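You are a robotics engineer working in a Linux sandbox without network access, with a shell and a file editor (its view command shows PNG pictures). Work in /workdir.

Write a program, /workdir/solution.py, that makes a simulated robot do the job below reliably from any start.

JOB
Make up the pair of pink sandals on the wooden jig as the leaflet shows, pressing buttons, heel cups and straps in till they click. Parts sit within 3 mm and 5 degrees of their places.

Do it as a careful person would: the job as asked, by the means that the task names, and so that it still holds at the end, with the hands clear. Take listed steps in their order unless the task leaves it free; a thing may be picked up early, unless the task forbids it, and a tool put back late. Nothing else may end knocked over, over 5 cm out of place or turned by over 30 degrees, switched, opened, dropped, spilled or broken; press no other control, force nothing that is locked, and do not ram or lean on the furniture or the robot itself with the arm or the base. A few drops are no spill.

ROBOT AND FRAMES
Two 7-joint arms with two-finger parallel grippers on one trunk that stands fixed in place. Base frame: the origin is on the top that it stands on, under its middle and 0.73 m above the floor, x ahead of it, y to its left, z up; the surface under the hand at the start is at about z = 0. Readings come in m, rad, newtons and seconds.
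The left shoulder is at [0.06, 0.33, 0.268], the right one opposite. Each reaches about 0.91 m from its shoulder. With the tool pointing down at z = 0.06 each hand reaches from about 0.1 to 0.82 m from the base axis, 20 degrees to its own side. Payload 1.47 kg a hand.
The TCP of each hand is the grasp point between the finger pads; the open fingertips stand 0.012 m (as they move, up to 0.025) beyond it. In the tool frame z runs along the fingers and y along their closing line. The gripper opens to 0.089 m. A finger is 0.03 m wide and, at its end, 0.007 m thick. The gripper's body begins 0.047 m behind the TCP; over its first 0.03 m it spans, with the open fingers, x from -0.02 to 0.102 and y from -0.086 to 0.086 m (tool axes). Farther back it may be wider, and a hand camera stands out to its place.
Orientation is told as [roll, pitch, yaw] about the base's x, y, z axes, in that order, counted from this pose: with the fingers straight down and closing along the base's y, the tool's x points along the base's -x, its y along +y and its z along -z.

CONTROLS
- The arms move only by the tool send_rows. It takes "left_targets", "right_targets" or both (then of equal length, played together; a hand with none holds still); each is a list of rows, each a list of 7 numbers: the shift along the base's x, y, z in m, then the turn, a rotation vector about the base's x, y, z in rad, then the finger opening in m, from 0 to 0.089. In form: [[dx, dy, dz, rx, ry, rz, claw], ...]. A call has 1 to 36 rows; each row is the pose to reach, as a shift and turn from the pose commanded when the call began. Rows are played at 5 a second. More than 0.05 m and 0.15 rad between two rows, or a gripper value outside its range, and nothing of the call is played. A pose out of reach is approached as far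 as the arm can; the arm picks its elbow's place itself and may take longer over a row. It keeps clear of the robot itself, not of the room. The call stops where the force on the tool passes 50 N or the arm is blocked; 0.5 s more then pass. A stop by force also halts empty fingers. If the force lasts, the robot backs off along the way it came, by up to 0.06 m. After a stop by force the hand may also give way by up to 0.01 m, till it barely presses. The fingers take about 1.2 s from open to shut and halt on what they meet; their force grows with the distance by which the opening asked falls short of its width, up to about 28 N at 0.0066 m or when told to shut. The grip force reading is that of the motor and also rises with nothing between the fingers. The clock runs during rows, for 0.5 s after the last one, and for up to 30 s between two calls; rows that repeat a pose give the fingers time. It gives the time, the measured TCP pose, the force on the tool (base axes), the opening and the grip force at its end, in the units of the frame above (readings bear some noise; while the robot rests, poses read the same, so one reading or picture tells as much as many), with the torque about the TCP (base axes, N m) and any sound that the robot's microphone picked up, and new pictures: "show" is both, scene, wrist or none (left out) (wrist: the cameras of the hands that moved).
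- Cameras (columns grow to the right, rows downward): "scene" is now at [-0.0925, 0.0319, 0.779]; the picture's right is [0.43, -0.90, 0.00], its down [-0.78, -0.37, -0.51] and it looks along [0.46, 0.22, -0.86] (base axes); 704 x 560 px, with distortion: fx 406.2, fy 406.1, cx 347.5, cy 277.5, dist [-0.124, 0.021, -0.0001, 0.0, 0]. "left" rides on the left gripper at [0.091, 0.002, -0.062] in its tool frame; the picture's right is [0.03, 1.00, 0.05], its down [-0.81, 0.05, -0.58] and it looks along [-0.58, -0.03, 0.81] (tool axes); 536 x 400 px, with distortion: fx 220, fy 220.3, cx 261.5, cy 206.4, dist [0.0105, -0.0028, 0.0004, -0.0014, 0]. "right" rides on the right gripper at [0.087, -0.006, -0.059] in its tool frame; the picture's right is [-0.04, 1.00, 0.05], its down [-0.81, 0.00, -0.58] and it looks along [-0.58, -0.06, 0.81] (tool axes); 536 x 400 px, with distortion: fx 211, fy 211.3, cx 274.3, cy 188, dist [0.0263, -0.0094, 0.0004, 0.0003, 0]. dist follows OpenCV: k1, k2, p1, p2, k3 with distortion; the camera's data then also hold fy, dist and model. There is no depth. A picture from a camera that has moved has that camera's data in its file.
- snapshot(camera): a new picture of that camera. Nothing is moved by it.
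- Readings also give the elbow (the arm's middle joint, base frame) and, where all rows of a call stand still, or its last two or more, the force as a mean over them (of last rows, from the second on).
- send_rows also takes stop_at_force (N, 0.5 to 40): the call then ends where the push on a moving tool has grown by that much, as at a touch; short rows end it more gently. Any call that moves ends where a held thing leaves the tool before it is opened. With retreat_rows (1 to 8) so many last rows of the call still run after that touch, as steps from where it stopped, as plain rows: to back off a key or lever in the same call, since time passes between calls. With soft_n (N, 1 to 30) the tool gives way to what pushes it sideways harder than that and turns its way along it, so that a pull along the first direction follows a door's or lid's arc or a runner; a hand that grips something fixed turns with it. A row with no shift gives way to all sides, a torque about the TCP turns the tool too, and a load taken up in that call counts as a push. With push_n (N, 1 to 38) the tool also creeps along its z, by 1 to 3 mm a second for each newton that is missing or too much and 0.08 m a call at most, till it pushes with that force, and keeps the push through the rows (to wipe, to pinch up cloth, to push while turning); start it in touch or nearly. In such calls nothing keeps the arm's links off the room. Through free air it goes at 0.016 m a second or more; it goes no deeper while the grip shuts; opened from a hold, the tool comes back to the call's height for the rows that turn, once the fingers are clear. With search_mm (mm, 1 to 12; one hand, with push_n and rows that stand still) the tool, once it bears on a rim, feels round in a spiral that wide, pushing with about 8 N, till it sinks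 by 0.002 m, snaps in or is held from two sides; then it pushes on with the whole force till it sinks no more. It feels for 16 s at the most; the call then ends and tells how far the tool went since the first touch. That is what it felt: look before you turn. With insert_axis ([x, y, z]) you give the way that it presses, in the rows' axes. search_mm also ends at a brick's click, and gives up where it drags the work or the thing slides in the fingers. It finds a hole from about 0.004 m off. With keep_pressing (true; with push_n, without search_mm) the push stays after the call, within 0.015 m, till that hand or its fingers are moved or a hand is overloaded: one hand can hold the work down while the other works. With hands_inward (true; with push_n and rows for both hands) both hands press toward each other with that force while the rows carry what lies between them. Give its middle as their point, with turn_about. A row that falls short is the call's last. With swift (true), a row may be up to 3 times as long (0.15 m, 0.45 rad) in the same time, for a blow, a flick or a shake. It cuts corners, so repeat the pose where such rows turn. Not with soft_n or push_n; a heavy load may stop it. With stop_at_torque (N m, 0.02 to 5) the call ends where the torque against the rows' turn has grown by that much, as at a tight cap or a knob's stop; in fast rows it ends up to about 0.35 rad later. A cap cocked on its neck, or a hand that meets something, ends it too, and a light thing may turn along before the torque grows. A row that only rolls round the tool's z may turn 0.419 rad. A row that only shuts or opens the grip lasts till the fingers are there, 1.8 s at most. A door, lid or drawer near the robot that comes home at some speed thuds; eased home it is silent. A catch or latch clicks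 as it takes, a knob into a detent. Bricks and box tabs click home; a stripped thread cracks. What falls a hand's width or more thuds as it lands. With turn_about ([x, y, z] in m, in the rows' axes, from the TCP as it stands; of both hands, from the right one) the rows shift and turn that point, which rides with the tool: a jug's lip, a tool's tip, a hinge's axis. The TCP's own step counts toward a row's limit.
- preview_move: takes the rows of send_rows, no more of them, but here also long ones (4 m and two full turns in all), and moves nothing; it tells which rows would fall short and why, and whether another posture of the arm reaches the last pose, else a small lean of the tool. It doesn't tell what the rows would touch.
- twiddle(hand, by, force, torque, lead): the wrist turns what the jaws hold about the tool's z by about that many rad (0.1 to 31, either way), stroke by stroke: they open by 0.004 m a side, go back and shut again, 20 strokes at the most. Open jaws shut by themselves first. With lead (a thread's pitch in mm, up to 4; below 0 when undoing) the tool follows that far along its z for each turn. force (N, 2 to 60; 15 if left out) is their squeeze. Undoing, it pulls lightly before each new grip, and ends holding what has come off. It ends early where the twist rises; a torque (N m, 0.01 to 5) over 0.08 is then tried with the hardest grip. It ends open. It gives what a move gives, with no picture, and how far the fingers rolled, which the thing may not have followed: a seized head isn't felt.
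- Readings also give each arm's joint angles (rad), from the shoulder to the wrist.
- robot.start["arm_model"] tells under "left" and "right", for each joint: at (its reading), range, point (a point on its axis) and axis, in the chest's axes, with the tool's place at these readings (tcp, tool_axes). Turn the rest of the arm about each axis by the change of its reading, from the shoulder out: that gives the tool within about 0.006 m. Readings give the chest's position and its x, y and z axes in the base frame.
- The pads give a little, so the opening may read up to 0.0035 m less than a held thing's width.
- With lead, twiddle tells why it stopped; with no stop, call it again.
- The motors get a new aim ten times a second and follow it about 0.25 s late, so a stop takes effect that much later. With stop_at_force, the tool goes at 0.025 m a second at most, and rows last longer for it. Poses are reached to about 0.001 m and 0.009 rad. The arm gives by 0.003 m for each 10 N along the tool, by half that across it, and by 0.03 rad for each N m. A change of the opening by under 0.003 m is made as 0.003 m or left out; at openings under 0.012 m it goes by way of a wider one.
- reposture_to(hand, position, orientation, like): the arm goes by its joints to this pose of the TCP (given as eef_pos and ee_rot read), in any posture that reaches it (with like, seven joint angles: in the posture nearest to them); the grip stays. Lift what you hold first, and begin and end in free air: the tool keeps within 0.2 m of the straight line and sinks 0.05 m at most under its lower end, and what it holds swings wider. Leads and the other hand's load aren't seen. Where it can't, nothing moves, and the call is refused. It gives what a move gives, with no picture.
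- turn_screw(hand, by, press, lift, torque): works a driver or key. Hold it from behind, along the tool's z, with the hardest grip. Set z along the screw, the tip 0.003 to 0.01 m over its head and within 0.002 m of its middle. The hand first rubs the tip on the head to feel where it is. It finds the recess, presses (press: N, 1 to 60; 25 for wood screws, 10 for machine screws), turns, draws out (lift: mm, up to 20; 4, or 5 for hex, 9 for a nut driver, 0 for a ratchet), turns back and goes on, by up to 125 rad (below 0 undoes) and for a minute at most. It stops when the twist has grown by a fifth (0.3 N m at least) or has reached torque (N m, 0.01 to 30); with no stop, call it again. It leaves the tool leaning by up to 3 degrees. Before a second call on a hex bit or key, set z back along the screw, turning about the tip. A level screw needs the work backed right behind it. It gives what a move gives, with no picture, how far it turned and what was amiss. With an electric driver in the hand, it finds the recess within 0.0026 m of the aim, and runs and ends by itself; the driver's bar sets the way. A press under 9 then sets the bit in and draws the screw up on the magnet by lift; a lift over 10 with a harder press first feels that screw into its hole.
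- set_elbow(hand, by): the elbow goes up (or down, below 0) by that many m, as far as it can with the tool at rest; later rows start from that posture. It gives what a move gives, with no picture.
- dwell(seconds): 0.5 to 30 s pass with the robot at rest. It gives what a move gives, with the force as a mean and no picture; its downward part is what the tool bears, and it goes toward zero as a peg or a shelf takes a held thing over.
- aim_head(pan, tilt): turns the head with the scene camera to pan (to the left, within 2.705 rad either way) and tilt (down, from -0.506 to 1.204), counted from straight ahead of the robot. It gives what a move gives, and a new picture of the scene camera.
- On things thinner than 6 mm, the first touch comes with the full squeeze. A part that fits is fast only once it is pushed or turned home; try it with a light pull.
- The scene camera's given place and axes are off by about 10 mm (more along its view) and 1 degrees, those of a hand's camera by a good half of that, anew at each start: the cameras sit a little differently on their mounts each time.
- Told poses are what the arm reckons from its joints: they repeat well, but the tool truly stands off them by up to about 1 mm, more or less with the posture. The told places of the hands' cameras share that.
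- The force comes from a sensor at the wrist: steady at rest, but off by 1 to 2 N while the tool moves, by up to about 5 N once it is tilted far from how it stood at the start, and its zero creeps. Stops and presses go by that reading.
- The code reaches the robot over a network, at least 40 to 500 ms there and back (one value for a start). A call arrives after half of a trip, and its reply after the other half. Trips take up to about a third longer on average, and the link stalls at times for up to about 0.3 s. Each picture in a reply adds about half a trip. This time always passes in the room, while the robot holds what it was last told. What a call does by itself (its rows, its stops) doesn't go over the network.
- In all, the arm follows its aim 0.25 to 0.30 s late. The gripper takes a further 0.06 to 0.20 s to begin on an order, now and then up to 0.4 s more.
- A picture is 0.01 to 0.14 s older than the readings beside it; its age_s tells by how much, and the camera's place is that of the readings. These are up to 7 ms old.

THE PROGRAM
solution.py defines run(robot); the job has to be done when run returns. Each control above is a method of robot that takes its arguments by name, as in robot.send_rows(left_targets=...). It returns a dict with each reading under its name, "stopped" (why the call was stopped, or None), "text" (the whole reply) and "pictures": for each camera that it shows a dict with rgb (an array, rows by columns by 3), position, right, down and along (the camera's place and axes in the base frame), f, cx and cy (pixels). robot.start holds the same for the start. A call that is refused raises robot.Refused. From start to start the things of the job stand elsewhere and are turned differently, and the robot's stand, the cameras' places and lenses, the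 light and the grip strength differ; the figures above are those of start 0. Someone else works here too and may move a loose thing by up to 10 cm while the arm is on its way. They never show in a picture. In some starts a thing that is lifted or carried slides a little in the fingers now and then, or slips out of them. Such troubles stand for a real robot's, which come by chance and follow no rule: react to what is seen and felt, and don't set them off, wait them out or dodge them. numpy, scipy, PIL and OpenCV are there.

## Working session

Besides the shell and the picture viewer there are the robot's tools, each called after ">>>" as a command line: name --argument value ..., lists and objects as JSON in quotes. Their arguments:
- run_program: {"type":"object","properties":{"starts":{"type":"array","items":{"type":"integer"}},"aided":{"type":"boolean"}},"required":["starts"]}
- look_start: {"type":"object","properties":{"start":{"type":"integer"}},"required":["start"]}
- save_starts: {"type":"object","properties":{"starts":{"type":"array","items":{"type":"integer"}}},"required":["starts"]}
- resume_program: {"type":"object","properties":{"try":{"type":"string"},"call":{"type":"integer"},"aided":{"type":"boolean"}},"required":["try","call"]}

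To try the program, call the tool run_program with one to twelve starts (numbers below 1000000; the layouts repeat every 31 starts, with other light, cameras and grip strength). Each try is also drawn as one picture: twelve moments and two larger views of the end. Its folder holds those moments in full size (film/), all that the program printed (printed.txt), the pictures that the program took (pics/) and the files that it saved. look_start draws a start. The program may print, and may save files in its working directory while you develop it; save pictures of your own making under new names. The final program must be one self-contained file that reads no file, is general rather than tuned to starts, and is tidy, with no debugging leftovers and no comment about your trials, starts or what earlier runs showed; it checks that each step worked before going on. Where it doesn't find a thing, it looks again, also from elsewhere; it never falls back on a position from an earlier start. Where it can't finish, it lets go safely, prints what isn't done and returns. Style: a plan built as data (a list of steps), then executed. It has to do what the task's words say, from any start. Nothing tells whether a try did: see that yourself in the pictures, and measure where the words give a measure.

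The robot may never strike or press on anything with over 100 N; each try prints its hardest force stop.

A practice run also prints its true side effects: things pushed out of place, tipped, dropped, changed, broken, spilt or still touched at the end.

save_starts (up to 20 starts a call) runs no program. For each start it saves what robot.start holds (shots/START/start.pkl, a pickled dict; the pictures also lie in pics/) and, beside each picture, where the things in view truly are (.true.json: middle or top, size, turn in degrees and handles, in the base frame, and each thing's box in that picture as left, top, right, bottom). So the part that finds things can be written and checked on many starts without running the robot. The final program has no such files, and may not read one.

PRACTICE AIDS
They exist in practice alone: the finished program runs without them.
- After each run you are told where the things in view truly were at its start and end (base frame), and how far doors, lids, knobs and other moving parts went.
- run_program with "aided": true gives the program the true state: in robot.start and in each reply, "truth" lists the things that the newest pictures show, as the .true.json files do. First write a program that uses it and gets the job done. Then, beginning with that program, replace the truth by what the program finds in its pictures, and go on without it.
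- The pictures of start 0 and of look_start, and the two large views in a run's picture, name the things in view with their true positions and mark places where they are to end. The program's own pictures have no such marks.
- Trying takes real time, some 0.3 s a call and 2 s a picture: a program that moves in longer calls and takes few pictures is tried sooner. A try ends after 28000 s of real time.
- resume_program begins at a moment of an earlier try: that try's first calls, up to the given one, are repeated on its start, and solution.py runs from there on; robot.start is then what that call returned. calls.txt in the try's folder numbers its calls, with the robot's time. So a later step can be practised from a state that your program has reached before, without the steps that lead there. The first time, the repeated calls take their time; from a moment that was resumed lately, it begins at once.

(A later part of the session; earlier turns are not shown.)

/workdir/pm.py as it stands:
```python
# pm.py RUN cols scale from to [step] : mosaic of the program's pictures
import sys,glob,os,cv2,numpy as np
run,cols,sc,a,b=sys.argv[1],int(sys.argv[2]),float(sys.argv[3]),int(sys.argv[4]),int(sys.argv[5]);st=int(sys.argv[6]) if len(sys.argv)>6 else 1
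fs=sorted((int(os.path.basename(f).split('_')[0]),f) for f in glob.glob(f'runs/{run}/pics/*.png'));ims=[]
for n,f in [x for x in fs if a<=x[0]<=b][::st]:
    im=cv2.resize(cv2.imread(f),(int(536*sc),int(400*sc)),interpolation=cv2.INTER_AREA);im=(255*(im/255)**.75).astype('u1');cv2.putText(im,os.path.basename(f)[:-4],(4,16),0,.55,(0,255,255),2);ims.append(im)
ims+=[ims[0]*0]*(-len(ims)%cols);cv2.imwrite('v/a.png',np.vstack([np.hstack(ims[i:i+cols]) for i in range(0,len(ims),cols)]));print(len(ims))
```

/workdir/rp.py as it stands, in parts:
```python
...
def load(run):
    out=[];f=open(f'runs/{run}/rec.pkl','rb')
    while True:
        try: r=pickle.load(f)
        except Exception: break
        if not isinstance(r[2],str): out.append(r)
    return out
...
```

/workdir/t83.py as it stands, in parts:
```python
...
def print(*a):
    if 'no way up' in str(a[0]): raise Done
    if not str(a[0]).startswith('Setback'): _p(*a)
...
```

View /workdir/v/a.png

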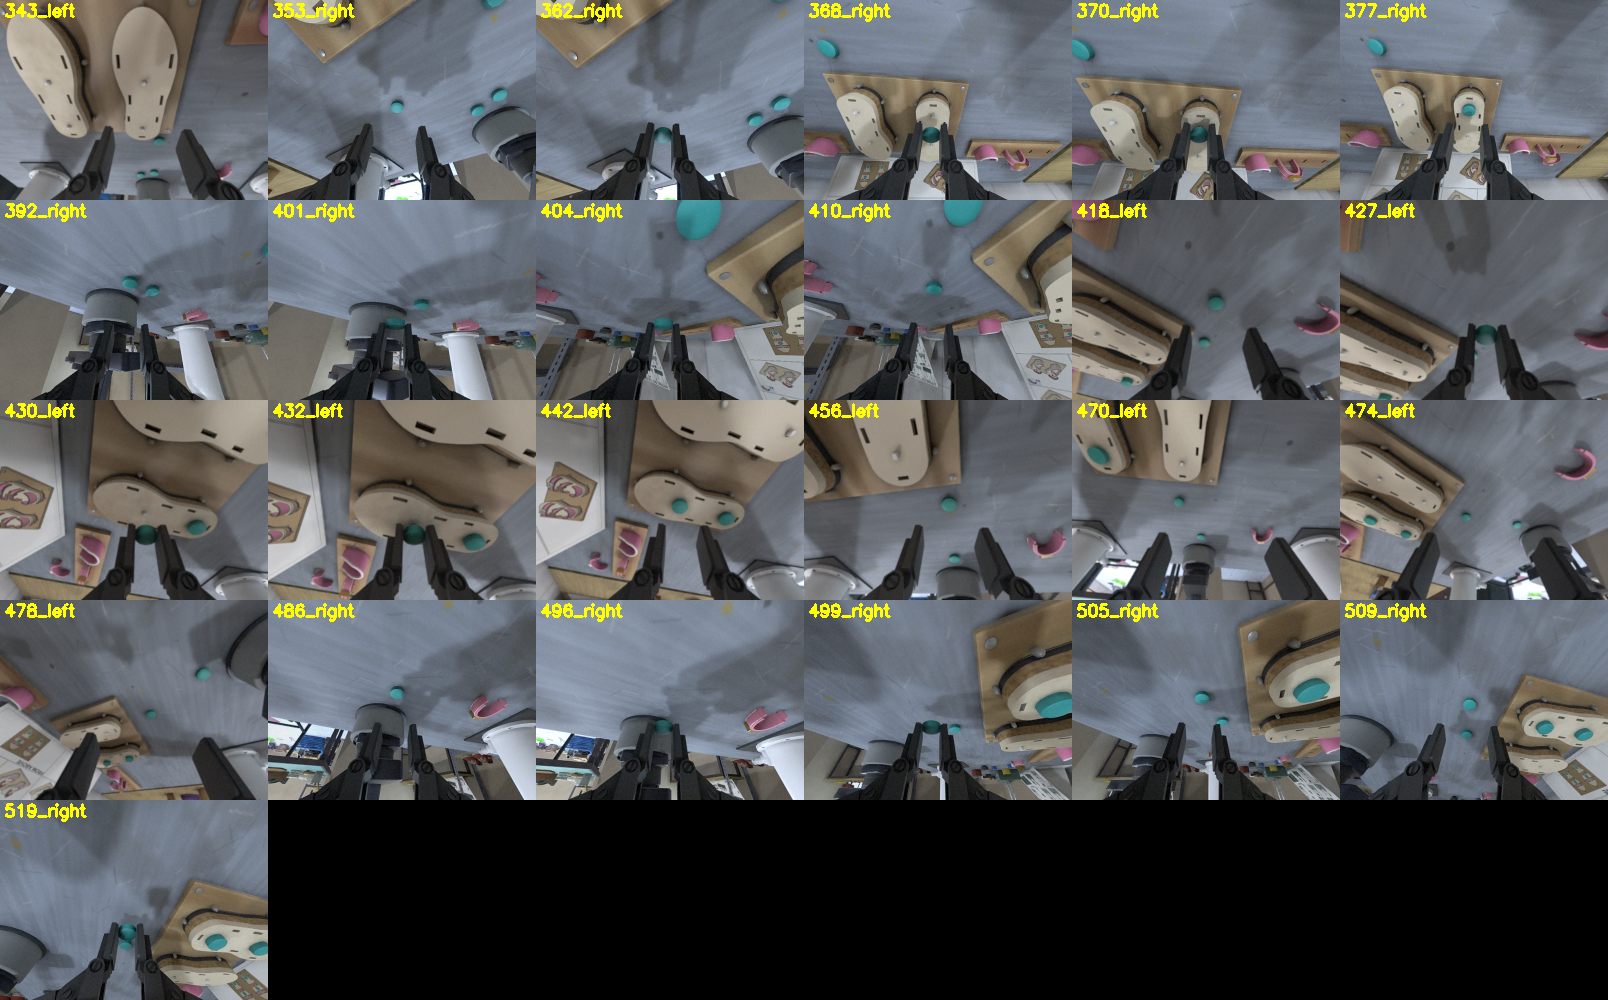

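```bash
cd /workdir && python pm.py 067_start215 4 .75 520 590; sed -n 519,575p runs/067_start215/calls.txt | tr '\n' ';'
```

```text
12
519 652.7 s send_rows;520 653.8 s send_rows;521 653.9 s snapshot;522 654.9 s send_rows;523 657.0 s send_rows;524 658.0 s send_rows;525 658.1 s snapshot;526 659.2 s send_rows;527 660.8 s send_rows;528 661.9 s send_rows;529 663.0 s send_rows;530 663.1 s snapshot;531 664.1 s send_rows;532 665.0 s send_rows;533 666.1 s send_rows;534 667.0 s send_rows;535 668.8 s send_rows;536 669.8 s send_rows;537 670.9 s send_rows;538 671.0 s snapshot;539 672.0 s send_rows;540 673.0 s send_rows;541 673.9 s send_rows;542 674.8 s send_rows;543 676.2 s send_rows;544 677.3 s send_rows;545 677.4 s snapshot;546 678.4 s send_rows;547 679.3 s send_rows;548 680.9 s send_rows;549 682.0 s send_rows;550 682.0 s snapshot;551 683.1 s send_rows;552 684.0 s send_rows;553 685.9 s send_rows;554 687.3 s send_rows;555 687.5 s preview_move;556 690.5 s send_rows;557 690.7 s snapshot;558 691.9 s send_rows;559 693.9 s send_rows;560 694.7 s send_rows;561 696.0 s send_rows;562 697.9 s send_rows;563 698.0 s snapshot;564 698.7 s preview_move;565 699.6 s send_rows;566 701.1 s send_rows;567 701.2 s snapshot;568 702.6 s send_rows;569 702.6 s preview_move;570 704.1 s send_rows;571 705.6 s send_rows;572 707.4 s send_rows;573 708.3 s send_rows;574 709.3 s send_rows;575 710.5 s send_rows;
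```

View /workdir/v/a.png

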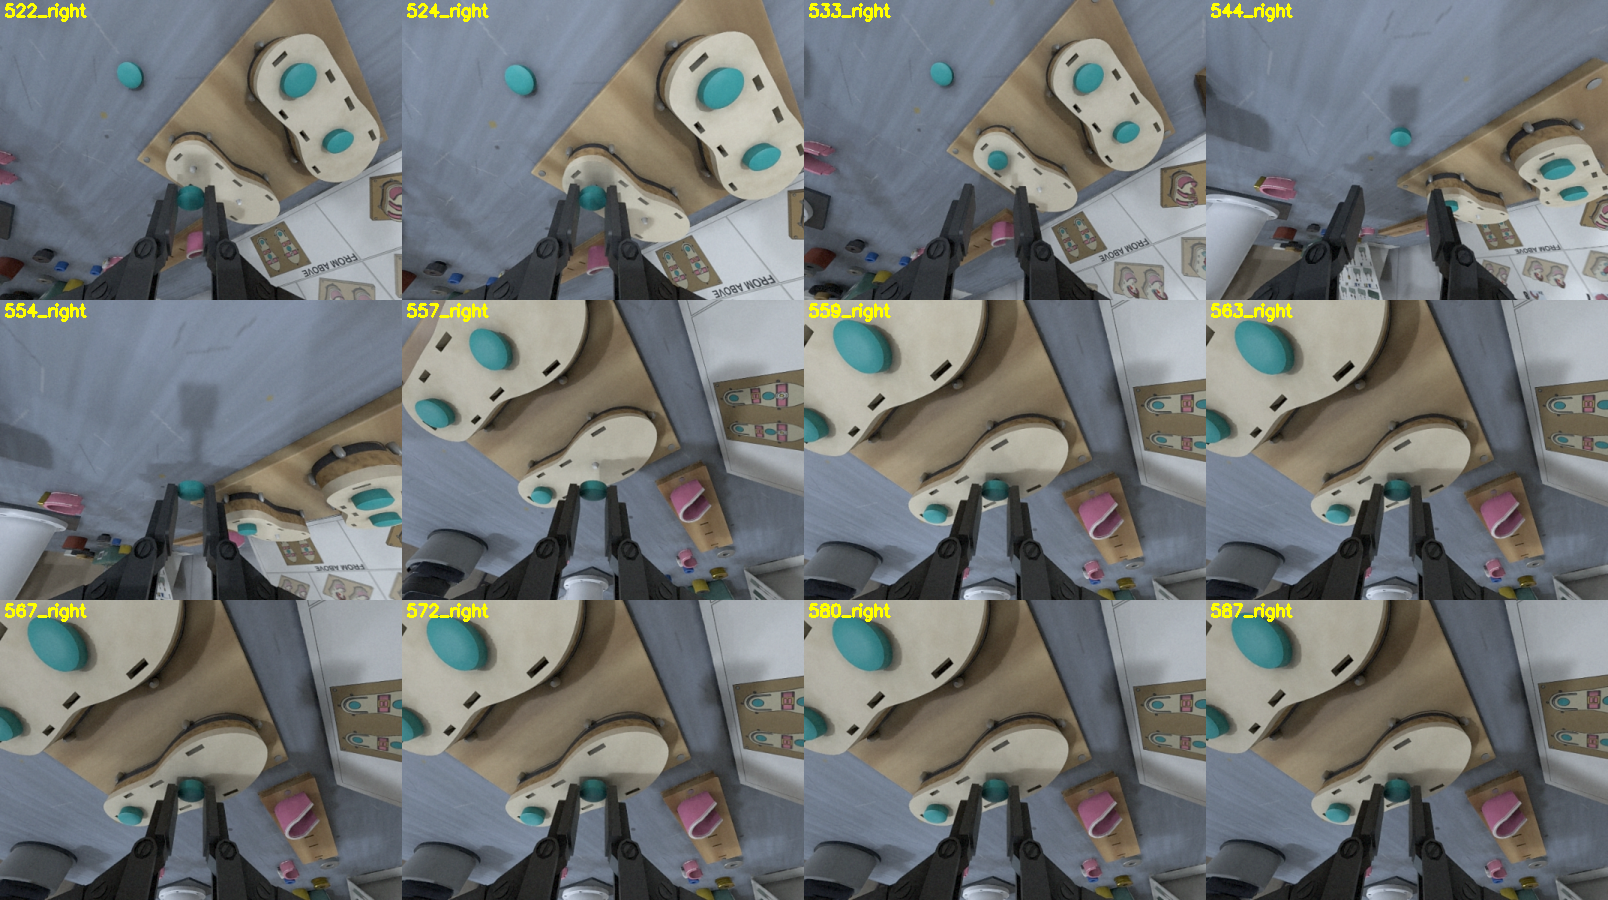

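```bash
cd /workdir && python pm.py 067_start215 6 .5 590 790
```

```text
36
```

View /workdir/v/a.png

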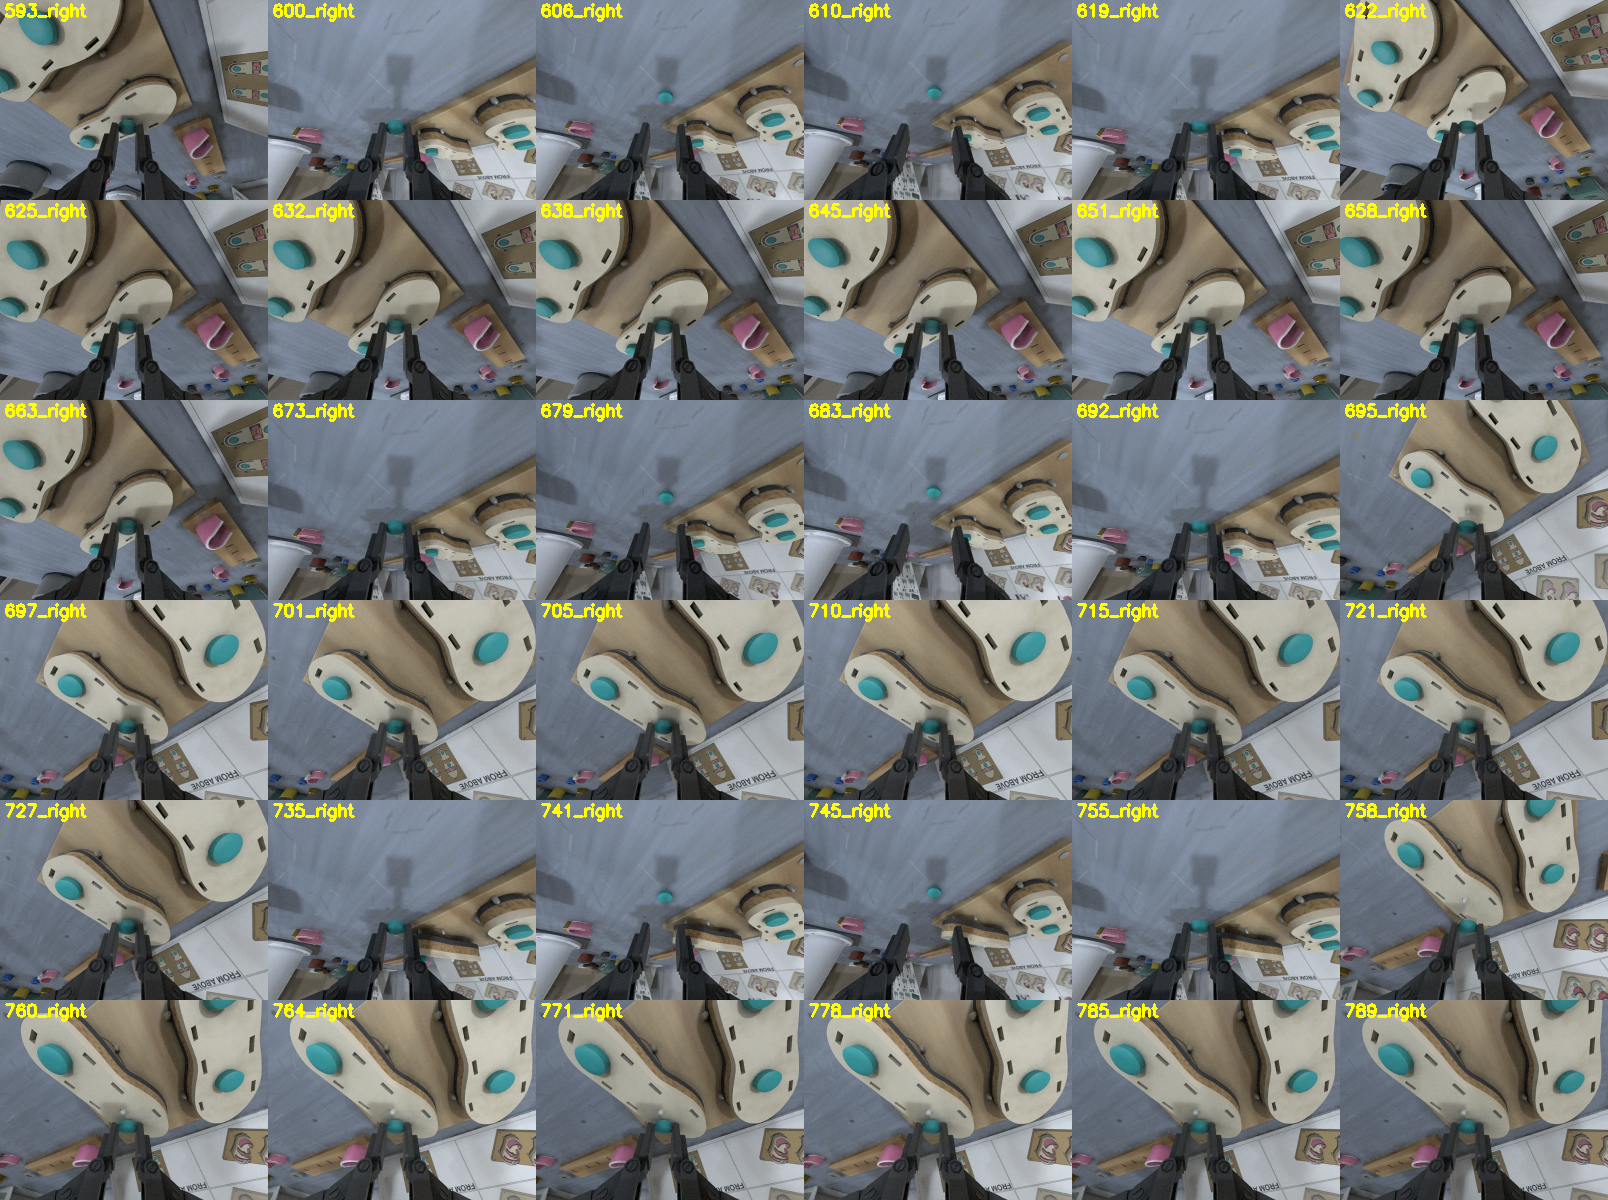

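```bash
cd /workdir && sed -n 495,519p runs/067_start215/calls.txt | tr '\n' ';'; cat > dev/peek.py <<'E'
import numpy as np
def run(robot):
    s = robot.start
    for h in ("left", "right"):
        print(h, s[h + "_eef_pos"], s[h + "_ee_rot"], s[h + "_ft_force"], s[h + "_width"], s[h + "_joint angles"], s[h + "_elbow"])
    print(s["stopped"])
    r = robot.snapshot(camera="right")
    for t in r.get("truth") or []:
        if "button" in str(t) or "right cream" in str(t):
            print({k: v for k, v in t.items() if k != "box"})
    robot.snapshot(camera="scene")
E
cp dev/peek.py solution.py
```

```text
495 627.6 s send_rows;496 628.9 s send_rows;497 630.0 s send_rows;498 631.5 s send_rows;499 632.5 s send_rows;500 633.2 s preview_move;501 634.4 s send_rows;502 636.1 s send_rows;503 636.3 s snapshot;504 637.6 s send_rows;505 637.8 s preview_move;506 639.2 s send_rows;507 640.8 s send_rows;508 642.3 s send_rows;509 643.3 s send_rows;510 644.6 s send_rows;511 645.6 s send_rows;512 645.7 s snapshot;513 646.0 s preview_move;514 648.7 s send_rows;515 648.8 s snapshot;516 650.2 s send_rows;517 650.3 s snapshot;518 651.4 s send_rows;519 652.7 s send_rows;
```

>>> resume_program --try "067_start215" --call 519 --aided true

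```text
start 215: the program ran to its end; ended at 653 s after 2 calls; force stops 0; side effects: sa pad1 r is still touched; picture: runs/068_start215/film.png
truly, at the start (base frame, m): left black outsole middle [0.237, 0.232, 0.013], turned 11.0 degrees; left cork midsole middle [0.318, 0.331, 0.002], turned -21.0 degrees; left cream footbed middle [0.256, -0.237, 0.0], turned -15.0 degrees; right black outsole middle [0.282, -0.111, 0.013], turned -27.0 degrees; right cork midsole middle [0.21, -0.331, 0.002], turned -13.0 degrees; right cream footbed middle [0.351, 0.448, 0.0], turned 2.0 degrees; teal cushion button middle [0.079, 0.031, 0.0], turned 151.0 degrees; pink heel cup middle [0.466, 0.252, 0.019], turned -5.0 degrees; pink buckle strap middle [0.478, 0.329, 0.024], turned -5.0 degrees; pink flower strap middle [0.562, 0.388, 0.005], turned -164.0 degrees; teal cushion button middle [0.167, 0.148, 0.0], turned -22.0 degrees; teal cushion button middle [0.228, -0.02, 0.0], turned 7.0 degrees; pink heel cup middle [0.433, -0.141, 0.019], turned -5.0 degrees; pink buckle strap middle [0.114, -0.167, 0.004], turned 95.0 degrees; pink flower strap middle [0.346, -0.363, 0.005], turned -9.0 degrees; sandal leaflet middle [0.602, 0.042, 0.119], turned -95.0 degrees
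truly, at the end (base frame, m): left black outsole middle [0.374, 0.119, 0.026], turned -4.0 degrees; left cork midsole middle [0.374, 0.119, 0.024], turned -4.0 degrees; left cream footbed middle [0.374, 0.118, 0.034], turned -4.0 degrees; right black outsole middle [0.364, 0.006, 0.026], turned -5.0 degrees; right cork midsole middle [0.364, 0.006, 0.024], turned -5.0 degrees; right cream footbed middle [0.364, 0.006, 0.034], turned -5.0 degrees; teal cushion button middle [0.309, 0.011, 0.043], turned -28.0 degrees; teal cushion button middle [0.391, 0.118, 0.043], turned -154.0 degrees; pink heel cup middle [0.466, 0.252, 0.019], turned -5.0 degrees; pink buckle strap middle [0.478, 0.329, 0.024], turned -5.0 degrees; pink flower strap middle [0.562, 0.388, 0.005], turned -164.0 degrees; teal cushion button middle [0.319, 0.123, 0.043], turned -169.0 degrees; teal cushion button middle [0.381, 0.004, 0.048], turned -68.0 degrees; pink heel cup middle [0.433, -0.141, 0.019], turned -5.0 degrees; pink buckle strap middle [0.114, -0.167, 0.004], turned 95.0 degrees; pink flower strap middle [0.346, -0.363, 0.005], turned -9.0 degrees
left [0.315, 0.584, 0.3209] [0.0, 0.004, 3.056] [0.5, 0.4, 0.2] 0.0884 [-2.745, 0.721, 2.302, 2.14, -0.513, 1.534, -0.368] [-0.0791, 0.43, 0.5112]
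right [0.3779, 0.0009, 0.0738] [0.003, 0.001, -2.314] [-0.1, -0.6, -0.9] 0.0218 [-0.012, 0.305, 0.822, 2.265, -0.356, 0.695, 0.237] [0.183, -0.2929, 0.537]
stopped in row 4 (right hand): the force on the tool changed by as much as was asked; the commanded pose now lies on the row's line, as far along as the tool got
{'name': 'right cream footbed', 'centre': [0.364, 0.006, 0.034], 'size': [0.166, 0.067, 0.009], 'yaw': -5.0, 'tilt': 0, 'foot_top_z': [0.03, 0.038]}
{'name': 'teal cushion button', 'centre': [0.309, 0.011, 0.043], 'size': [0.022, 0.022, 0.009], 'yaw': -28.0, 'tilt': 0, 'foot_top_z': [0.039, 0.048]}
{'name': 'teal cushion button', 'centre': [0.391, 0.118, 0.043], 'size': [0.022, 0.022, 0.009], 'yaw': -154.0, 'tilt': 0, 'foot_top_z': [0.039, 0.048]}
{'name': 'teal cushion button', 'centre': [0.319, 0.123, 0.043], 'size': [0.022, 0.022, 0.009], 'yaw': -169.0, 'tilt': 0, 'foot_top_z': [0.039, 0.048]}
{'name': 'teal cushion button', 'centre': [0.381, 0.004, 0.047], 'size': [0.022, 0.022, 0.009], 'yaw': -68.0, 'tilt': 17, 'foot_top_z': [0.039, 0.056]}
```

```bash
cd /workdir && cp final_067.py solution.py
sed -n '/^def find_soles/,$p' src/40_find.py | sed -n '/^COLOURED\|^RESTS\|^def button_by_hole\|^def find_small\|^def small\|^def rest/,$p' | head -150; grep -n "^def \|^class " src/40_find.py
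```

```text
def button_by_hole(views, button, screens):
    """The button, turned over if the views show its hole on the other face."""
    votes = 0
    for view in views:
        toward = unit(view.eye - button.middle) @ button.pose[:3, 2]
        face = button.pose @ frame(Z * 8.5 * MM * (toward > 0))
        green, weight = view.flatten(view.rgb[..., 1].copy(), Grid((-0.007,) * 2, (0.008,) * 2, MM, face))
        if abs(toward) > 0.4 and weight.all():
            rim = np.median([green[0], green[-1], green[:, 0], green[:, -1]])
            hole = cv2.blur(green, (3, 3))[5:-5, 5:-5].min() < 0.6 * rim
            votes += (1 if hole == (toward < 0) else -1) / norm(view.eye - button.middle)
    if votes >= 0:
        return button
    pose = button.pose @ frame(2 * button.shape.middle * button.scale, rot(Y * np.pi))
    slack = (.002, .002, .002, .02, .02, 0, 0)
    return Part("button", 0, Fit(views, button.shape, pose, button.scale, slack, screens=screens))


class Blob:
    """A spot of colour, as the views show it on small screens set square to their lines of sight."""
    STEP, CELLS = 0.003, 48

    def __init__(self, views, material, centre, known):
        self.material, self.centre, self.views, self.screens = material, centre, [], []
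        self.neighbours = [part for part in known if norm(part.middle - centre) < 0.07 + part.shape.radius]
        alike = [part for part in self.neighbours if part.kind in COLOURED[material]]
        corner = np.full(2, self.STEP * self.CELLS / 2)
        for view in best_views(views, centre, 6):
            axes = levelling(unit(centre - view.eye)).T
            odds, weight = view.flatten((view.tint(material) - 0.4) * ~cover(view, alike),
                                        Grid(-corner, corner, self.STEP, frame(centre, axes)))
            if (odds[16:-16, 16:-16] > 0).sum() > 12:
                self.views.append(view)
                self.screens.append((axes, fft.rfft2(odds * (weight > 0))))

    def poses(self, shape, scale, turns, floor, ceiling):
        """The poses, with the foot between two heights, in which the shape's coloured side best covers the spot."""
        coloured = shape.skin_stuff == MATERIALS.index(self.material)
        points, normals = (shape.skin[coloured] - shape.middle) * scale / self.STEP, shape.skin_normals[coloured]
        shifts, scores = np.argwhere(np.ones((17, 17, 19))) - (8, 8, 13), 0
        for axes, spectrum in self.screens:
            turn, point = np.nonzero(axes[:, 2] @ turns @ normals.T < 0)
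            rows, columns = ((axes.T @ turns)[:, :2] @ points.T)[turn, :, point].round().astype(int).T
            stencils = np.zeros((len(turns), self.CELLS, self.CELLS), np.float32)
            stencils[turn, rows, columns] = 1
            rows, columns = (shifts @ axes[:, :2] + self.CELLS / 2).round().astype(int).T
            scores += fft.irfft2(spectrum * fft.rfft2(stencils).conj())[:, rows, columns]
        feet = (turns[:, 2] @ (shape.solid - shape.middle).T).min(1, keepdims=True) * scale
        feet = feet + self.centre[2] + shifts[:, 2] * self.STEP
        scores[(feet < floor) | (feet > ceiling)] = -np.inf
        merit, poses = scores.max(1), []
        for _ in range(4):
            turn, shift = turns[merit.argmax()], shifts[scores[merit.argmax()].argmax()] * self.STEP
            poses.append(frame(self.centre + shift - turn @ shape.middle * scale, turn))
            merit[(turns * turn).sum((1, 2)) > 2.5] = -np.inf
        return poses

    def identify(self, scale, table):
        """The part that best explains the spot: one at rest, or else one that leans any way."""
        tries, screens = [], [part.triangles for part in self.neighbours]
        for leaning in (False, True):
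            for kind in COLOURED[self.material]:
                turns = [rot(Z * yaw) @ levelling(up) for up in RESTS[kind] for yaw in np.arange(0, 360, 10) * DEG]
                turns = np.array(turns + list(Rotation.random(1500, 0).as_matrix()) * leaning)
                slack = (.004, .004, .004) + (.2 if leaning else .04,) * 2 + (.2, 0)
                ceiling = table + (0.06 if leaning else 0.016)
                for pose in self.poses(SHAPES[kind, 0], scale, turns, table - 0.003, ceiling):
                    fit = Fit(self.views, SHAPES[kind, 0], pose, scale, slack, (5, 4, 3, 2, 1.5), screens)
                    tries.append(Part(kind, 0, fit))
            best = max(tries, key=lambda part: part.evidence)
            if best.kind == "button":
                best = button_by_hole(self.views, best, screens)
            if (best := grounded(best, self.views, table, screens)).score > SURE:
                break
        return best


def unexplained(points, views, part):
    """Those of the points that most views don't show within the part's outline."""
    votes = np.zeros(len(points))
    for view in best_views(views, part.middle, 8):
        pixels = view.project(points)
        shown = view.shows(pixels)
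        columns, rows = pixels[shown].round().astype(int).T
        votes[shown] += cover(view, [part])[rows, columns] - 0.55
    return points[votes <= 0]


def find_small_parts(views, material, low, high, jig, known):
    """Yields the parts of one colour between two corners, other than those that are known."""
    points, known = coloured_points(views, material, low, high, jig.pose[2, 3]), list(known)
    for part in known:
        if part.kind in COLOURED[material]:
            points = unexplained(points, views, part)
    for _ in range(32):
        crowd = max(KDTree(points).query_ball_point(points[::5], 0.035), key=len, default=[])
        if len(crowd) < 15:
            break
        blob = Blob(views, material, points[crowd].mean(0), known)
        points = np.delete(points, crowd, 0)
        if blob.views and (part := blob.identify(jig.scale, jig.pose[2, 3])).score > LIKELY:
            points = unexplained(points, views, part)
            known.append(part)
            yield part


15:class Part:
38:def cover(view, parts):
44:def grounded(part, views, table, screens=()):
59:def best_views(views, place, count):
65:def edge_field(views, grid, height):
77:def outline_matches(field, grid, loops, count):
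93:def board_rim(size):
99:def find_jig(views, low, high, spots):
116:def find_racks(views, jig):
130:def find_leaflet(views, jig):
141:def sole_kind(views, pose):
150:def find_soles(views, low, high, jig, known, height, leans):
170:def coloured_points(views, material, low, high, table):
180:def button_by_hole(views, button, screens):
198:class Blob:
257:def unexplained(points, views, part):
268:def find_small_parts(views, material, low, high, jig, known):
```

```bash
cd /workdir && cat src/30_fit.py
```

```text
# ---------------------------------------------------------------- fitting shapes to pictures

SPANS = 7, 4, 2.5, 1.5  # how many pixels around an edge are searched, round by round


def first_hits(rays, triangles):
    """For rays from the origin: at what multiple each first meets a triangle, and which one."""
    a, b, c = triangles.transpose(1, 0, 2)
    walls = np.cross(a, b), np.cross(b, c), np.cross(c, a)
    volume = (walls[0] * c).sum(1)
    facing = np.flatnonzero(volume < 0)
    if not len(facing):
        return np.full(len(rays), np.inf), np.zeros(len(rays), int)
    u, v, w = (rays @ wall[facing].T for wall in walls)
    reach = np.where((u <= 0) & (v <= 0) & (w <= 0), volume[facing] / np.minimum(u + v + w, -1e-20), np.inf)
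    return reach.min(1), facing[reach.argmin(1)]


class Contour:
    """Points along those edges of a shape that a view shows, about three pixels apart."""

    def __init__(self, view, shape, pose, scale, screens):
        self.view = view
        seen = apply(pose, shape.points * scale) - view.eye
        triangles = seen[shape.faces]
        front = np.linalg.det(triangles) < 0
        a, b, left, right, stuff = shape.edges.T
        mark = left < 0
        rim = front[left] != front[right]
        seam = (shape.stuff[left] != shape.stuff[right]) & ~rim
        flip = np.where(rim, front[right], shape.stuff[right] > shape.stuff[left])
        stuff = np.where(flip, shape.stuff[right], stuff)
        drawn = np.where(mark, (seen[a] @ pose[:3, 2] < 0) == right, rim | ((shape.creases | seam) & front[left]))
        depth = seen @ view.pose[:3, 2]
        drawn &= (np.minimum(depth[a], depth[b]) > 0.02) & (stuff != MATERIALS.index("unseen"))
        a, b = np.where(flip, b, a)[drawn], np.where(flip, a, b)[drawn]
        pixels = view.project(seen + view.eye)
        along = pixels[b] - pixels[a]
        ends = np.r_[0, np.cumsum(np.minimum(norm(along, axis=1), 400))]
        stations = np.arange(1, ends[-1], max(3, ends[-1] / 450))
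        edge = np.searchsorted(ends, stations) - 1
        share = ((stations - ends[edge]) / (ends[edge + 1] - ends[edge]))[:, None]
        points = shape.points[a[edge]] * (1 - share) + shape.points[b[edge]] * share
        outward = unit(along[edge]) @ [[0, 1], [-1, 0]]
        stuff, mark, rim = stuff[drawn][edge], (mark | seam)[drawn][edge], rim[drawn][edge]
        rays = apply(pose, points * scale) - view.eye
        pixels = view.project(rays + view.eye)
        keep = view.shows(pixels)
        keep[keep] = first_hits(rays[keep], triangles)[0] > 0.994
        beyond = view.rays(pixels + 1.5 * outward) * (rays @ view.pose[:3, 2])[:, None]
        for screen in screens:
            for probe in (beyond, 2 * rays - beyond):
                keep[keep] = first_hits(probe[keep], screen - view.eye)[0] > 0.97
        reach, face = first_hits(beyond[keep], triangles)
        self.points, self.outward, self.stuff = points[keep], outward[keep], stuff[keep]
        self.signed = mark[keep] | (rim[keep] & (np.isinf(reach) | (shape.stuff[face] != self.stuff)))
        self.pixels = pixels[keep]

    def search(self, span):
        """Looks across the contour for the picture's edges: sets their offsets and their clarity."""
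        steps = np.arange(-span - 2, span + 2.1, 0.5)
        spots = self.pixels[:, None] + steps[:, None] * self.outward[:, None]
        aside = (self.outward @ [[0, 1], [-1, 0]])[:, None]
        colours = sum(cv2.remap(self.view.rgb, (spots + k * aside).astype(np.float32), None, cv2.INTER_LINEAR,
                                borderMode=cv2.BORDER_REPLICATE) for k in (-1, 0, 1)) / 3
        mix = np.where(self.signed[:, None], MIXES[self.stuff], (.4, .3, .2))
        level = (colours * mix[:, None]).sum(2)
        fall = level[:, 1:-5] + level[:, 2:-4] - level[:, 4:-2] - level[:, 5:-1]
        ridge = 2 * level[:, 3:-3] - 2 * np.maximum(level[:, :-6], level[:, 6:])
        line = (self.stuff == MATERIALS.index("line"))[:, None]
        rise = -fall * np.where(self.signed, 0.4 * (self.stuff == MATERIALS.index("black")), 1)[:, None]
        strength = np.where(line, ridge, np.maximum(fall, rise))  # a shadow may be darker than what is black
        crest = np.where(line, 2 * level[:, 3:-3] - level[:, :-6] - level[:, 6:], strength)
        light = colours.mean((1, 2))[:, None] + 25
        clarity = np.tanh(np.maximum(strength[:, 1:-1] - 3, 0) / (0.2 * light))
        before, peak, after = crest[:, :-2], crest[:, 1:-1], crest[:, 2:]
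        clarity *= (peak >= before) & (peak > after)
        steps = steps[4:-4]
        best = np.arange(len(level)), (clarity / (1 + (steps / span) ** 2)).argmax(1)
        bend = np.minimum(before[best] - 2 * peak[best] + after[best], -1e-6)
        self.offsets = steps[best[1]] + np.clip(0.25 * (before[best] - after[best]) / bend, -.25, .25)
        self.clarity = clarity[best]

    def misses(self, pose, scale):
        pixels = self.view.project(apply(pose, self.points * scale))
        return ((pixels - self.pixels) * self.outward).sum(1) - self.offsets


def contours(views, shape, pose, scale, span, screens=()):
    found = [Contour(view, shape, pose, scale, screens) for view in views]
    found = [contour for contour in found if len(contour.points) > 5]
    for contour in found:
        contour.search(span)
    return found


class Fit:
    """The pose in which a shape's edges best meet those in the views.

    slack: how far the guess may be off, as shifts and turns along the given axes, then in scale.
    score: the share of the shape's visible edges that the pictures bear out.
    """

    def __init__(self, views, shape, guess, scale, slack, spans=SPANS, screens=(), axes=np.eye(3)):
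        def posed(state):
            step = state * slack
            return nudged(guess, np.r_[axes @ step[:3], axes @ step[3:6]]), scale * (1 + step[6])

        def misses(state):
            return np.concatenate([contour.misses(*posed(state)) for contour in found])

        slack, state = np.array(slack, float), np.zeros(7)
        self.pose, self.scale, self.score, self.count = guess, scale, 0.0, 0
        for span in spans:
            found = contours(views, shape, *posed(state), span, screens)
            if not found:
                return
            clarity = np.concatenate([contour.clarity for contour in found])
            trust = np.concatenate([np.where(contour.signed, 1, 0.4) for contour in found])
            miss = misses(state)
            slope = np.stack([(misses(state + 0.01 * e) - miss) / 0.01 for e in np.eye(7)], 1)
            step = np.zeros(7)
            for spread in span * np.array([1, .6, .4, .3, .25, .25]):
                weight = clarity * trust / (1 + ((miss + slope @ step) / spread) ** 2)
                step = -np.linalg.solve(slope.T * weight @ slope + np.eye(7), slope.T @ (weight * miss) + state)
            state = state + step
        met = np.minimum(clarity * 3, 1) * np.exp(-(misses(state) / 0.8) ** 2)
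        self.pose, self.scale = posed(state)
        self.score, self.count = (met * trust).sum() / trust.sum(), len(met)
```

```bash
cd /workdir && sed -n 1,64p src/40_find.py; python - <<'E'
import json,glob,os,numpy as np
for n in (353,362,368,392,401,404,410,418,427,430,456,470,486,496,499,505,509,519,522,524,544,554,557,559,563,600,610,619,622,625,683,695,697):
    f=glob.glob(f'runs/067_start215/pics/{n}_*.json')[0];d=json.load(open(f));print(n,os.path.basename(f)[4:5],d['position'],round(d['along'][2],3),round(d['right'][2],3),round(d['down'][2],3))
E
```

```text
# ---------------------------------------------------------------- finding the jig and the parts

FAINT, LIKELY, SURE = 0.35, 0.42, 0.55  # scores of a fit
COLOURED = {"pink": UPPERS, "teal": ("button",)}

# The ways in which each kind of part comes to rest: its own direction that then points up.
RESTS = {"outsole": [Z], "midsole": [Z, -Z], "footbed": [Z, -Z], "heel cup": [Z, X, -X, unit((-0.44, 0, -0.9))],
         **dict.fromkeys(("button", *STRAPS), [Z, X, -Z])}
# The heights and leans at which soles are looked for: flat on the bench, propped on other things, overturned.
LEVELS = [(0.01, [0 * X])] + [(height, [0 * X, .25 * X, -.25 * X, .17 * Y, -.17 * Y]) for height in (.022, .036, .05)]
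LEVELS += [(height, np.outer((2.45, -2.45, 2.2, -2.2, 2.7, -2.7), X)) for height in (.03, .045)]
LEVELS += [(height, np.outer((np.pi, 2.9, -2.9), X)) for height in (.01, .03)]


class Part:
    """A part of the kit or of the bench, and where it was last seen. Once fitted, a part has its seat."""

    def __init__(self, kind, side, fit):
        self.kind, self.side, self.shape = kind, side, SHAPES[kind, side]
        self.pose, self.scale = fit.pose, fit.scale
        self.score = fit.score * min(1, fit.count / (2 * self.shape.radius / MM))  # a mere glimpse proves little
        self.evidence = (self.score - FAINT) * fit.count
        self.seat, self.clicked = None, False

    @property
    def middle(self):
        return apply(self.pose, self.shape.middle * self.scale)

    @property
    def skin(self):
        return apply(self.pose, self.shape.skin * self.scale)

    @property
    def triangles(self):
        return apply(self.pose, self.shape.points * self.scale)[self.shape.faces]


def cover(view, parts):
    """The pixels of a view that these parts take up, with a small margin."""
    mask = sum((view.shadow(part.shape, part.pose, part.scale) for part in parts), np.zeros_like(view.free))
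    return cv2.dilate(mask, np.ones((5, 5))) > 0


def grounded(part, views, table, screens=()):
    """The part let down onto the bare top, unless it clearly lies on something else."""
    pose, lean = part.pose, 0.0003 / part.shape.radius
    if part.kind in SOLES and abs(pose[2, 2]) > 0.9:
        pose = frame(pose[:3, 3], levelling(pose[:3, 2] * pose[2, 2]) @ pose[:3, :3])
    lift = apply(pose, part.shape.solid * part.scale)[:, 2].min() - table
    slack = (.004, .004, .0002, lean, lean, .04 * (part.kind != "button"), 0)
    fit = Fit(views, part.shape, raised(pose, -lift), part.scale, slack, screens=screens)
    lowered = Part(part.kind, part.side, fit)
    racked = part.kind in UPPERS and pose[2, 2] > 0.98
    if lift < (0.007 if part.kind == "button" else 0.002) or (lowered.score > 0.8 * part.score and not racked):
        return lowered
    return part


def best_views(views, place, count):
    """The views that show the place from nearest and steepest."""
    views = [view for view in views if view.shows(view.project(place + 0.03 * np.array([X, -X, Y, -Y]))).sum() > 2]
    return sorted(views, key=lambda view: norm(view.eye - place) ** 2 / (view.eye - place)[2])[:count]


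353 r [0.2382, 0.0862, 0.142] -0.857 0.014 0.515
362 r [0.2387, 0.0862, 0.1174] -0.857 0.012 0.516
368 r [0.2247, 0.1381, 0.1577] -0.851 0.018 0.525
392 r [0.1613, 0.1048, 0.0934] -0.478 -0.016 0.878
401 r [0.1608, 0.1039, 0.0676] -0.478 -0.015 0.878
404 r [0.2114, -0.0085, 0.067] -0.474 -0.024 0.88
410 r [0.212, -0.009, 0.0827] -0.48 -0.022 0.877
418 l [0.3088, -0.1807, 0.1421] -0.858 -0.039 0.513
427 l [0.308, -0.1801, 0.116] -0.858 -0.04 0.513
430 l [0.4127, 0.032, 0.1573] -0.855 -0.038 0.518
456 l [0.3143, -0.0371, 0.1421] -0.864 -0.034 0.503
470 l [0.356, -0.0344, 0.1978] -0.821 -0.033 0.569
486 r [0.1924, 0.0147, 0.1181] -0.688 -0.002 0.726
496 r [0.1939, 0.0145, 0.0928] -0.686 -0.008 0.727
499 r [0.2667, 0.2033, 0.0926] -0.687 -0.009 0.727
505 r [0.2663, 0.2031, 0.1079] -0.687 -0.01 0.726
509 r [0.206, 0.2073, 0.1411] -0.851 0.019 0.525
519 r [0.2081, 0.2074, 0.1164] -0.851 0.019 0.525
522 r [0.2646, 0.0888, 0.1572] -0.85 0.017 0.527
524 r [0.2644, 0.0902, 0.1341] -0.85 0.017 0.526
544 r [0.1644, 0.1308, 0.1152] -0.661 -0.006 0.75
554 r [0.1636, 0.1317, 0.0909] -0.665 -0.011 0.747
557 r [0.4438, 0.063, 0.1584] -0.852 0.017 0.523
559 r [0.4438, 0.0632, 0.1351] -0.852 0.017 0.523
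563 r [0.4435, 0.0643, 0.1347] -0.848 0.024 0.529
600 r [0.1627, 0.1306, 0.0907] -0.661 -0.005 0.75
610 r [0.1636, 0.1317, 0.1145] -0.659 -0.011 0.752
619 r [0.1644, 0.1314, 0.0904] -0.665 -0.006 0.747
622 r [0.4553, 0.0458, 0.1574] -0.852 0.013 0.524
625 r [0.4542, 0.0469, 0.1344] -0.851 0.013 0.524
683 r [0.1646, 0.1302, 0.115] -0.662 -0.004 0.75
695 r [0.3377, 0.0761, 0.1561] -0.847 0.021 0.531
697 r [0.338, 0.0755, 0.1331] -0.847 0.022 0.531
```

```bash
cd /workdir && cat runs/067_start217/printed.txt | cut -c1-160; grep -v "send_rows$\|preview_move$\|snapshot$\|set_elbow$" runs/067_start217/calls.txt | head -20; grep -v "send_rows$\|preview_move$\|snapshot$\|set_elbow$" runs/067_start212/calls.txt | head -20;  python pm.py 067_start217 8 .37 590 830
```

```text
Setback: the outsole wasn't where it was expected
Setback: stopped in row 13 (right hand): the held thing left the tool; the commanded pose is now the measured one
Setback: the heel cup has left the fingers
Setback: the arm fell short
Setback: stopped in row 3 (right hand): the arm was blocked (forearm on something outside); the commanded pose is now the measured one
Both sandals are made up.
771 1030.2 s reposture_to
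40
```

View /workdir/v/a.png

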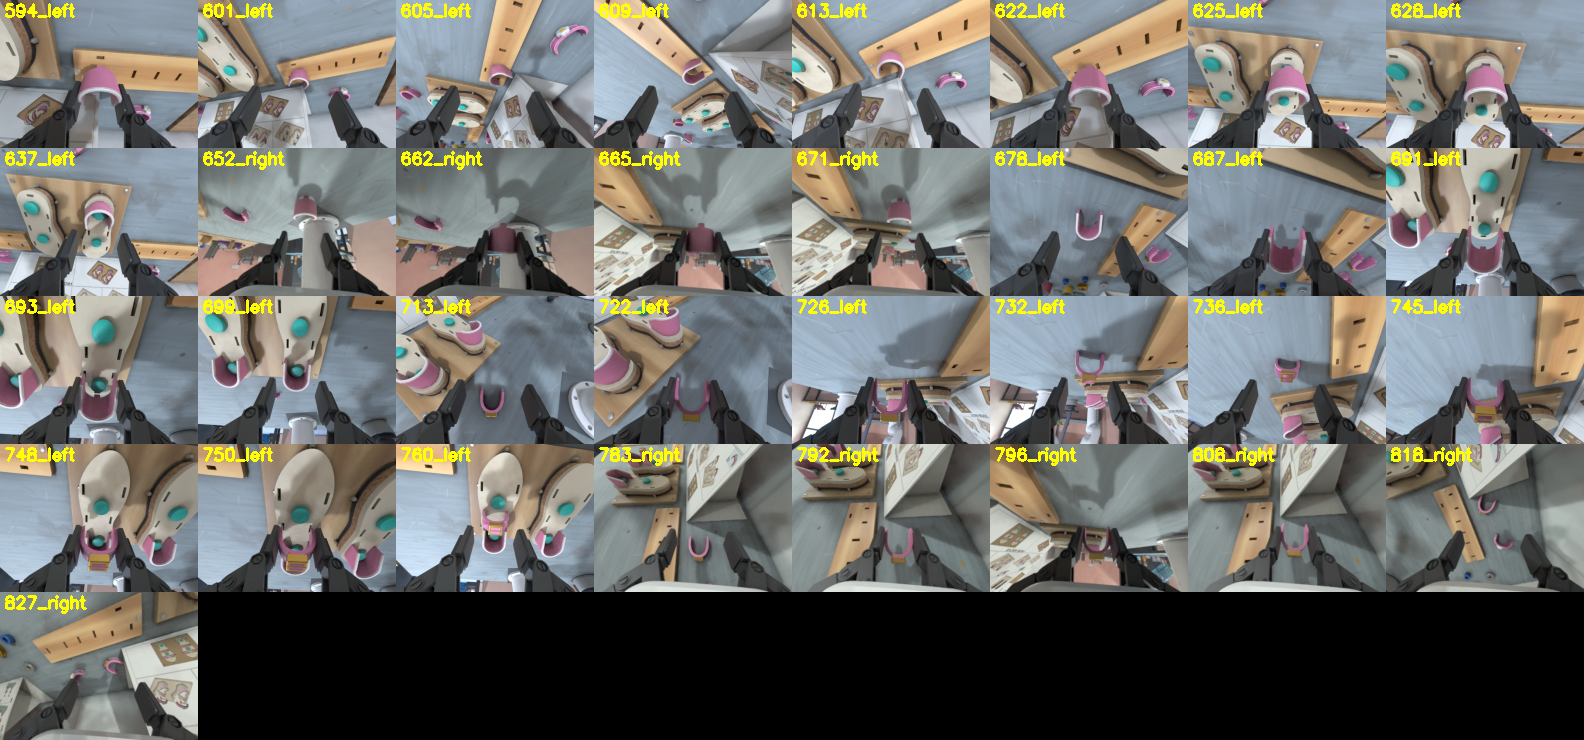

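```bash
cd /workdir && cat > pc.py <<'E'
# pc.py RUN from to : calls.txt between two picture numbers
import sys,glob,os,json
run=sys.argv[1];L=[l.split() for l in open(f'runs/{run}/calls.txt')]
fs=sorted((int(os.path.basename(f).split('_')[0]),f) for f in glob.glob(f'runs/{run}/pics/*.json'));fs=[x for x in fs if x[0]]
k=0;on=False
for l in L:
    if l[3]=='snapshot':
        n,f=fs[k];k+=1;on=int(sys.argv[2])<=n<=int(sys.argv[3])
        if on: d=json.load(open(f));print('\n',l[0],l[1],'PIC',os.path.basename(f)[:-5],d['position'],d['along'],end=' | ')
    elif on: print(l[0],l[1],l[3][:4],end='; ')
E
python pc.py 067_start217 760 820; python pc.py 067_start217 637 672
```

```text
 710 936.1 PIC 760_left [0.544, 0.4211, 0.1792] [-0.5446, 0.0605, -0.8365] | 711 938.0 send; 712 938.2 prev; 713 939.6 send; 714 940.9 send; 715 942.0 send; 716 942.9 send; 717 943.8 send; 718 944.7 send; 719 946.4 send; 720 947.5 send; 721 952.9 prev; 722 955.8 send; 723 956.1 prev; 724 962.3 send; 725 964.6 set_; 726 964.9 prev; 727 966.8 send; 728 969.6 set_; 729 969.9 prev; 730 972.0 send; 731 973.3 send; 
 732 973.5 PIC 783_right [0.5722, 0.0536, 0.1895] [0.0938, 0.4914, -0.8659] | 733 975.0 send; 734 975.1 prev; 735 976.7 send; 736 978.2 send; 737 980.0 send; 738 980.9 send; 739 982.3 send; 740 983.4 send; 
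 741 983.6 PIC 792_right [0.5712, 0.0558, 0.164] [0.0883, 0.4859, -0.8696] | 742 985.7 set_; 743 986.2 prev; 744 992.0 send; 
 745 992.2 PIC 796_right [0.376, 0.0487, 0.0729] [0.0423, 0.8755, -0.4814] | 746 993.6 send; 747 994.6 set_; 748 995.2 prev; 749 997.4 send; 750 999.3 set_; 751 999.6 prev; 752 1004.5 send; 753 1005.5 set_; 754 1005.9 prev; 755 1009.6 send; 
 756 1009.8 PIC 808_right [0.5727, 0.0525, 0.1668] [0.0769, 0.4831, -0.8722] | 757 1011.1 send; 758 1012.7 send; 759 1013.6 send; 760 1014.9 send; 761 1016.8 send; 762 1019.5 set_; 763 1019.8 prev; 764 1022.0 send; 765 1023.7 send; 
 766 1023.9 PIC 818_right [0.6204, 0.1121, 0.2214] [-0.1564, -0.1904, -0.9691] | 767 1024.3 prev; 768 1024.5 prev; 769 1024.9 prev; 770 1027.2 send; 771 1030.2 repo; 772 1030.5 prev; 773 1033.5 send; 774 1035.2 send; 
 590 774.7 PIC 637_left [0.3249, 0.4445, 0.1815] [0.5445, -0.0647, -0.8363] | 591 776.2 send; 592 776.4 prev; 593 777.5 send; 594 778.9 send; 595 779.8 send; 596 780.7 send; 597 783.1 send; 598 784.3 send; 599 790.5 prev; 600 792.6 send; 601 794.1 set_; 602 794.6 prev; 603 800.5 send; 604 802.6 send; 
 605 802.9 PIC 652_right [0.2157, 0.179, 0.1048] [-0.4449, 0.7516, -0.4871] | 606 803.9 send; 607 804.1 prev; 608 805.6 send; 609 807.1 send; 610 809.1 send; 611 810.1 send; 612 811.6 send; 613 812.7 send; 
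 614 812.9 PIC 662_right [0.2145, 0.1787, 0.0782] [-0.4448, 0.7549, -0.4819] | 615 813.4 prev; 616 816.1 send; 
 617 816.4 PIC 665_right [0.3721, 0.0488, 0.0776] [0.044, 0.8786, -0.4755] | 618 817.7 send; 619 820.1 send; 620 821.1 send; 621 822.2 send; 622 824.1 send; 
 623 824.3 PIC 671_right [0.3739, 0.05, 0.094] [0.0384, 0.8788, -0.4755] | 624 824.8 prev; 625 828.5 send; 626 830.1 set_; 627 830.4 prev; 628 833.5 send; 629 835.2 send; 
```

```bash
cd /workdir && cat > dev/peek.py <<'E'
def run(robot):
    s = robot.start
    h = "right"
    print(h, s[h + "_eef_pos"], s[h + "_ee_rot"], s[h + "_ft_force"], s[h + "_width"], s[h + "_joint angles"], s[h + "_elbow"])
    print(s["stopped"], s["text"][:300])
    robot.aim_head(pan=0.0, tilt=0.7)
E
cp dev/peek.py solution.py
```

```text
(no output)
```

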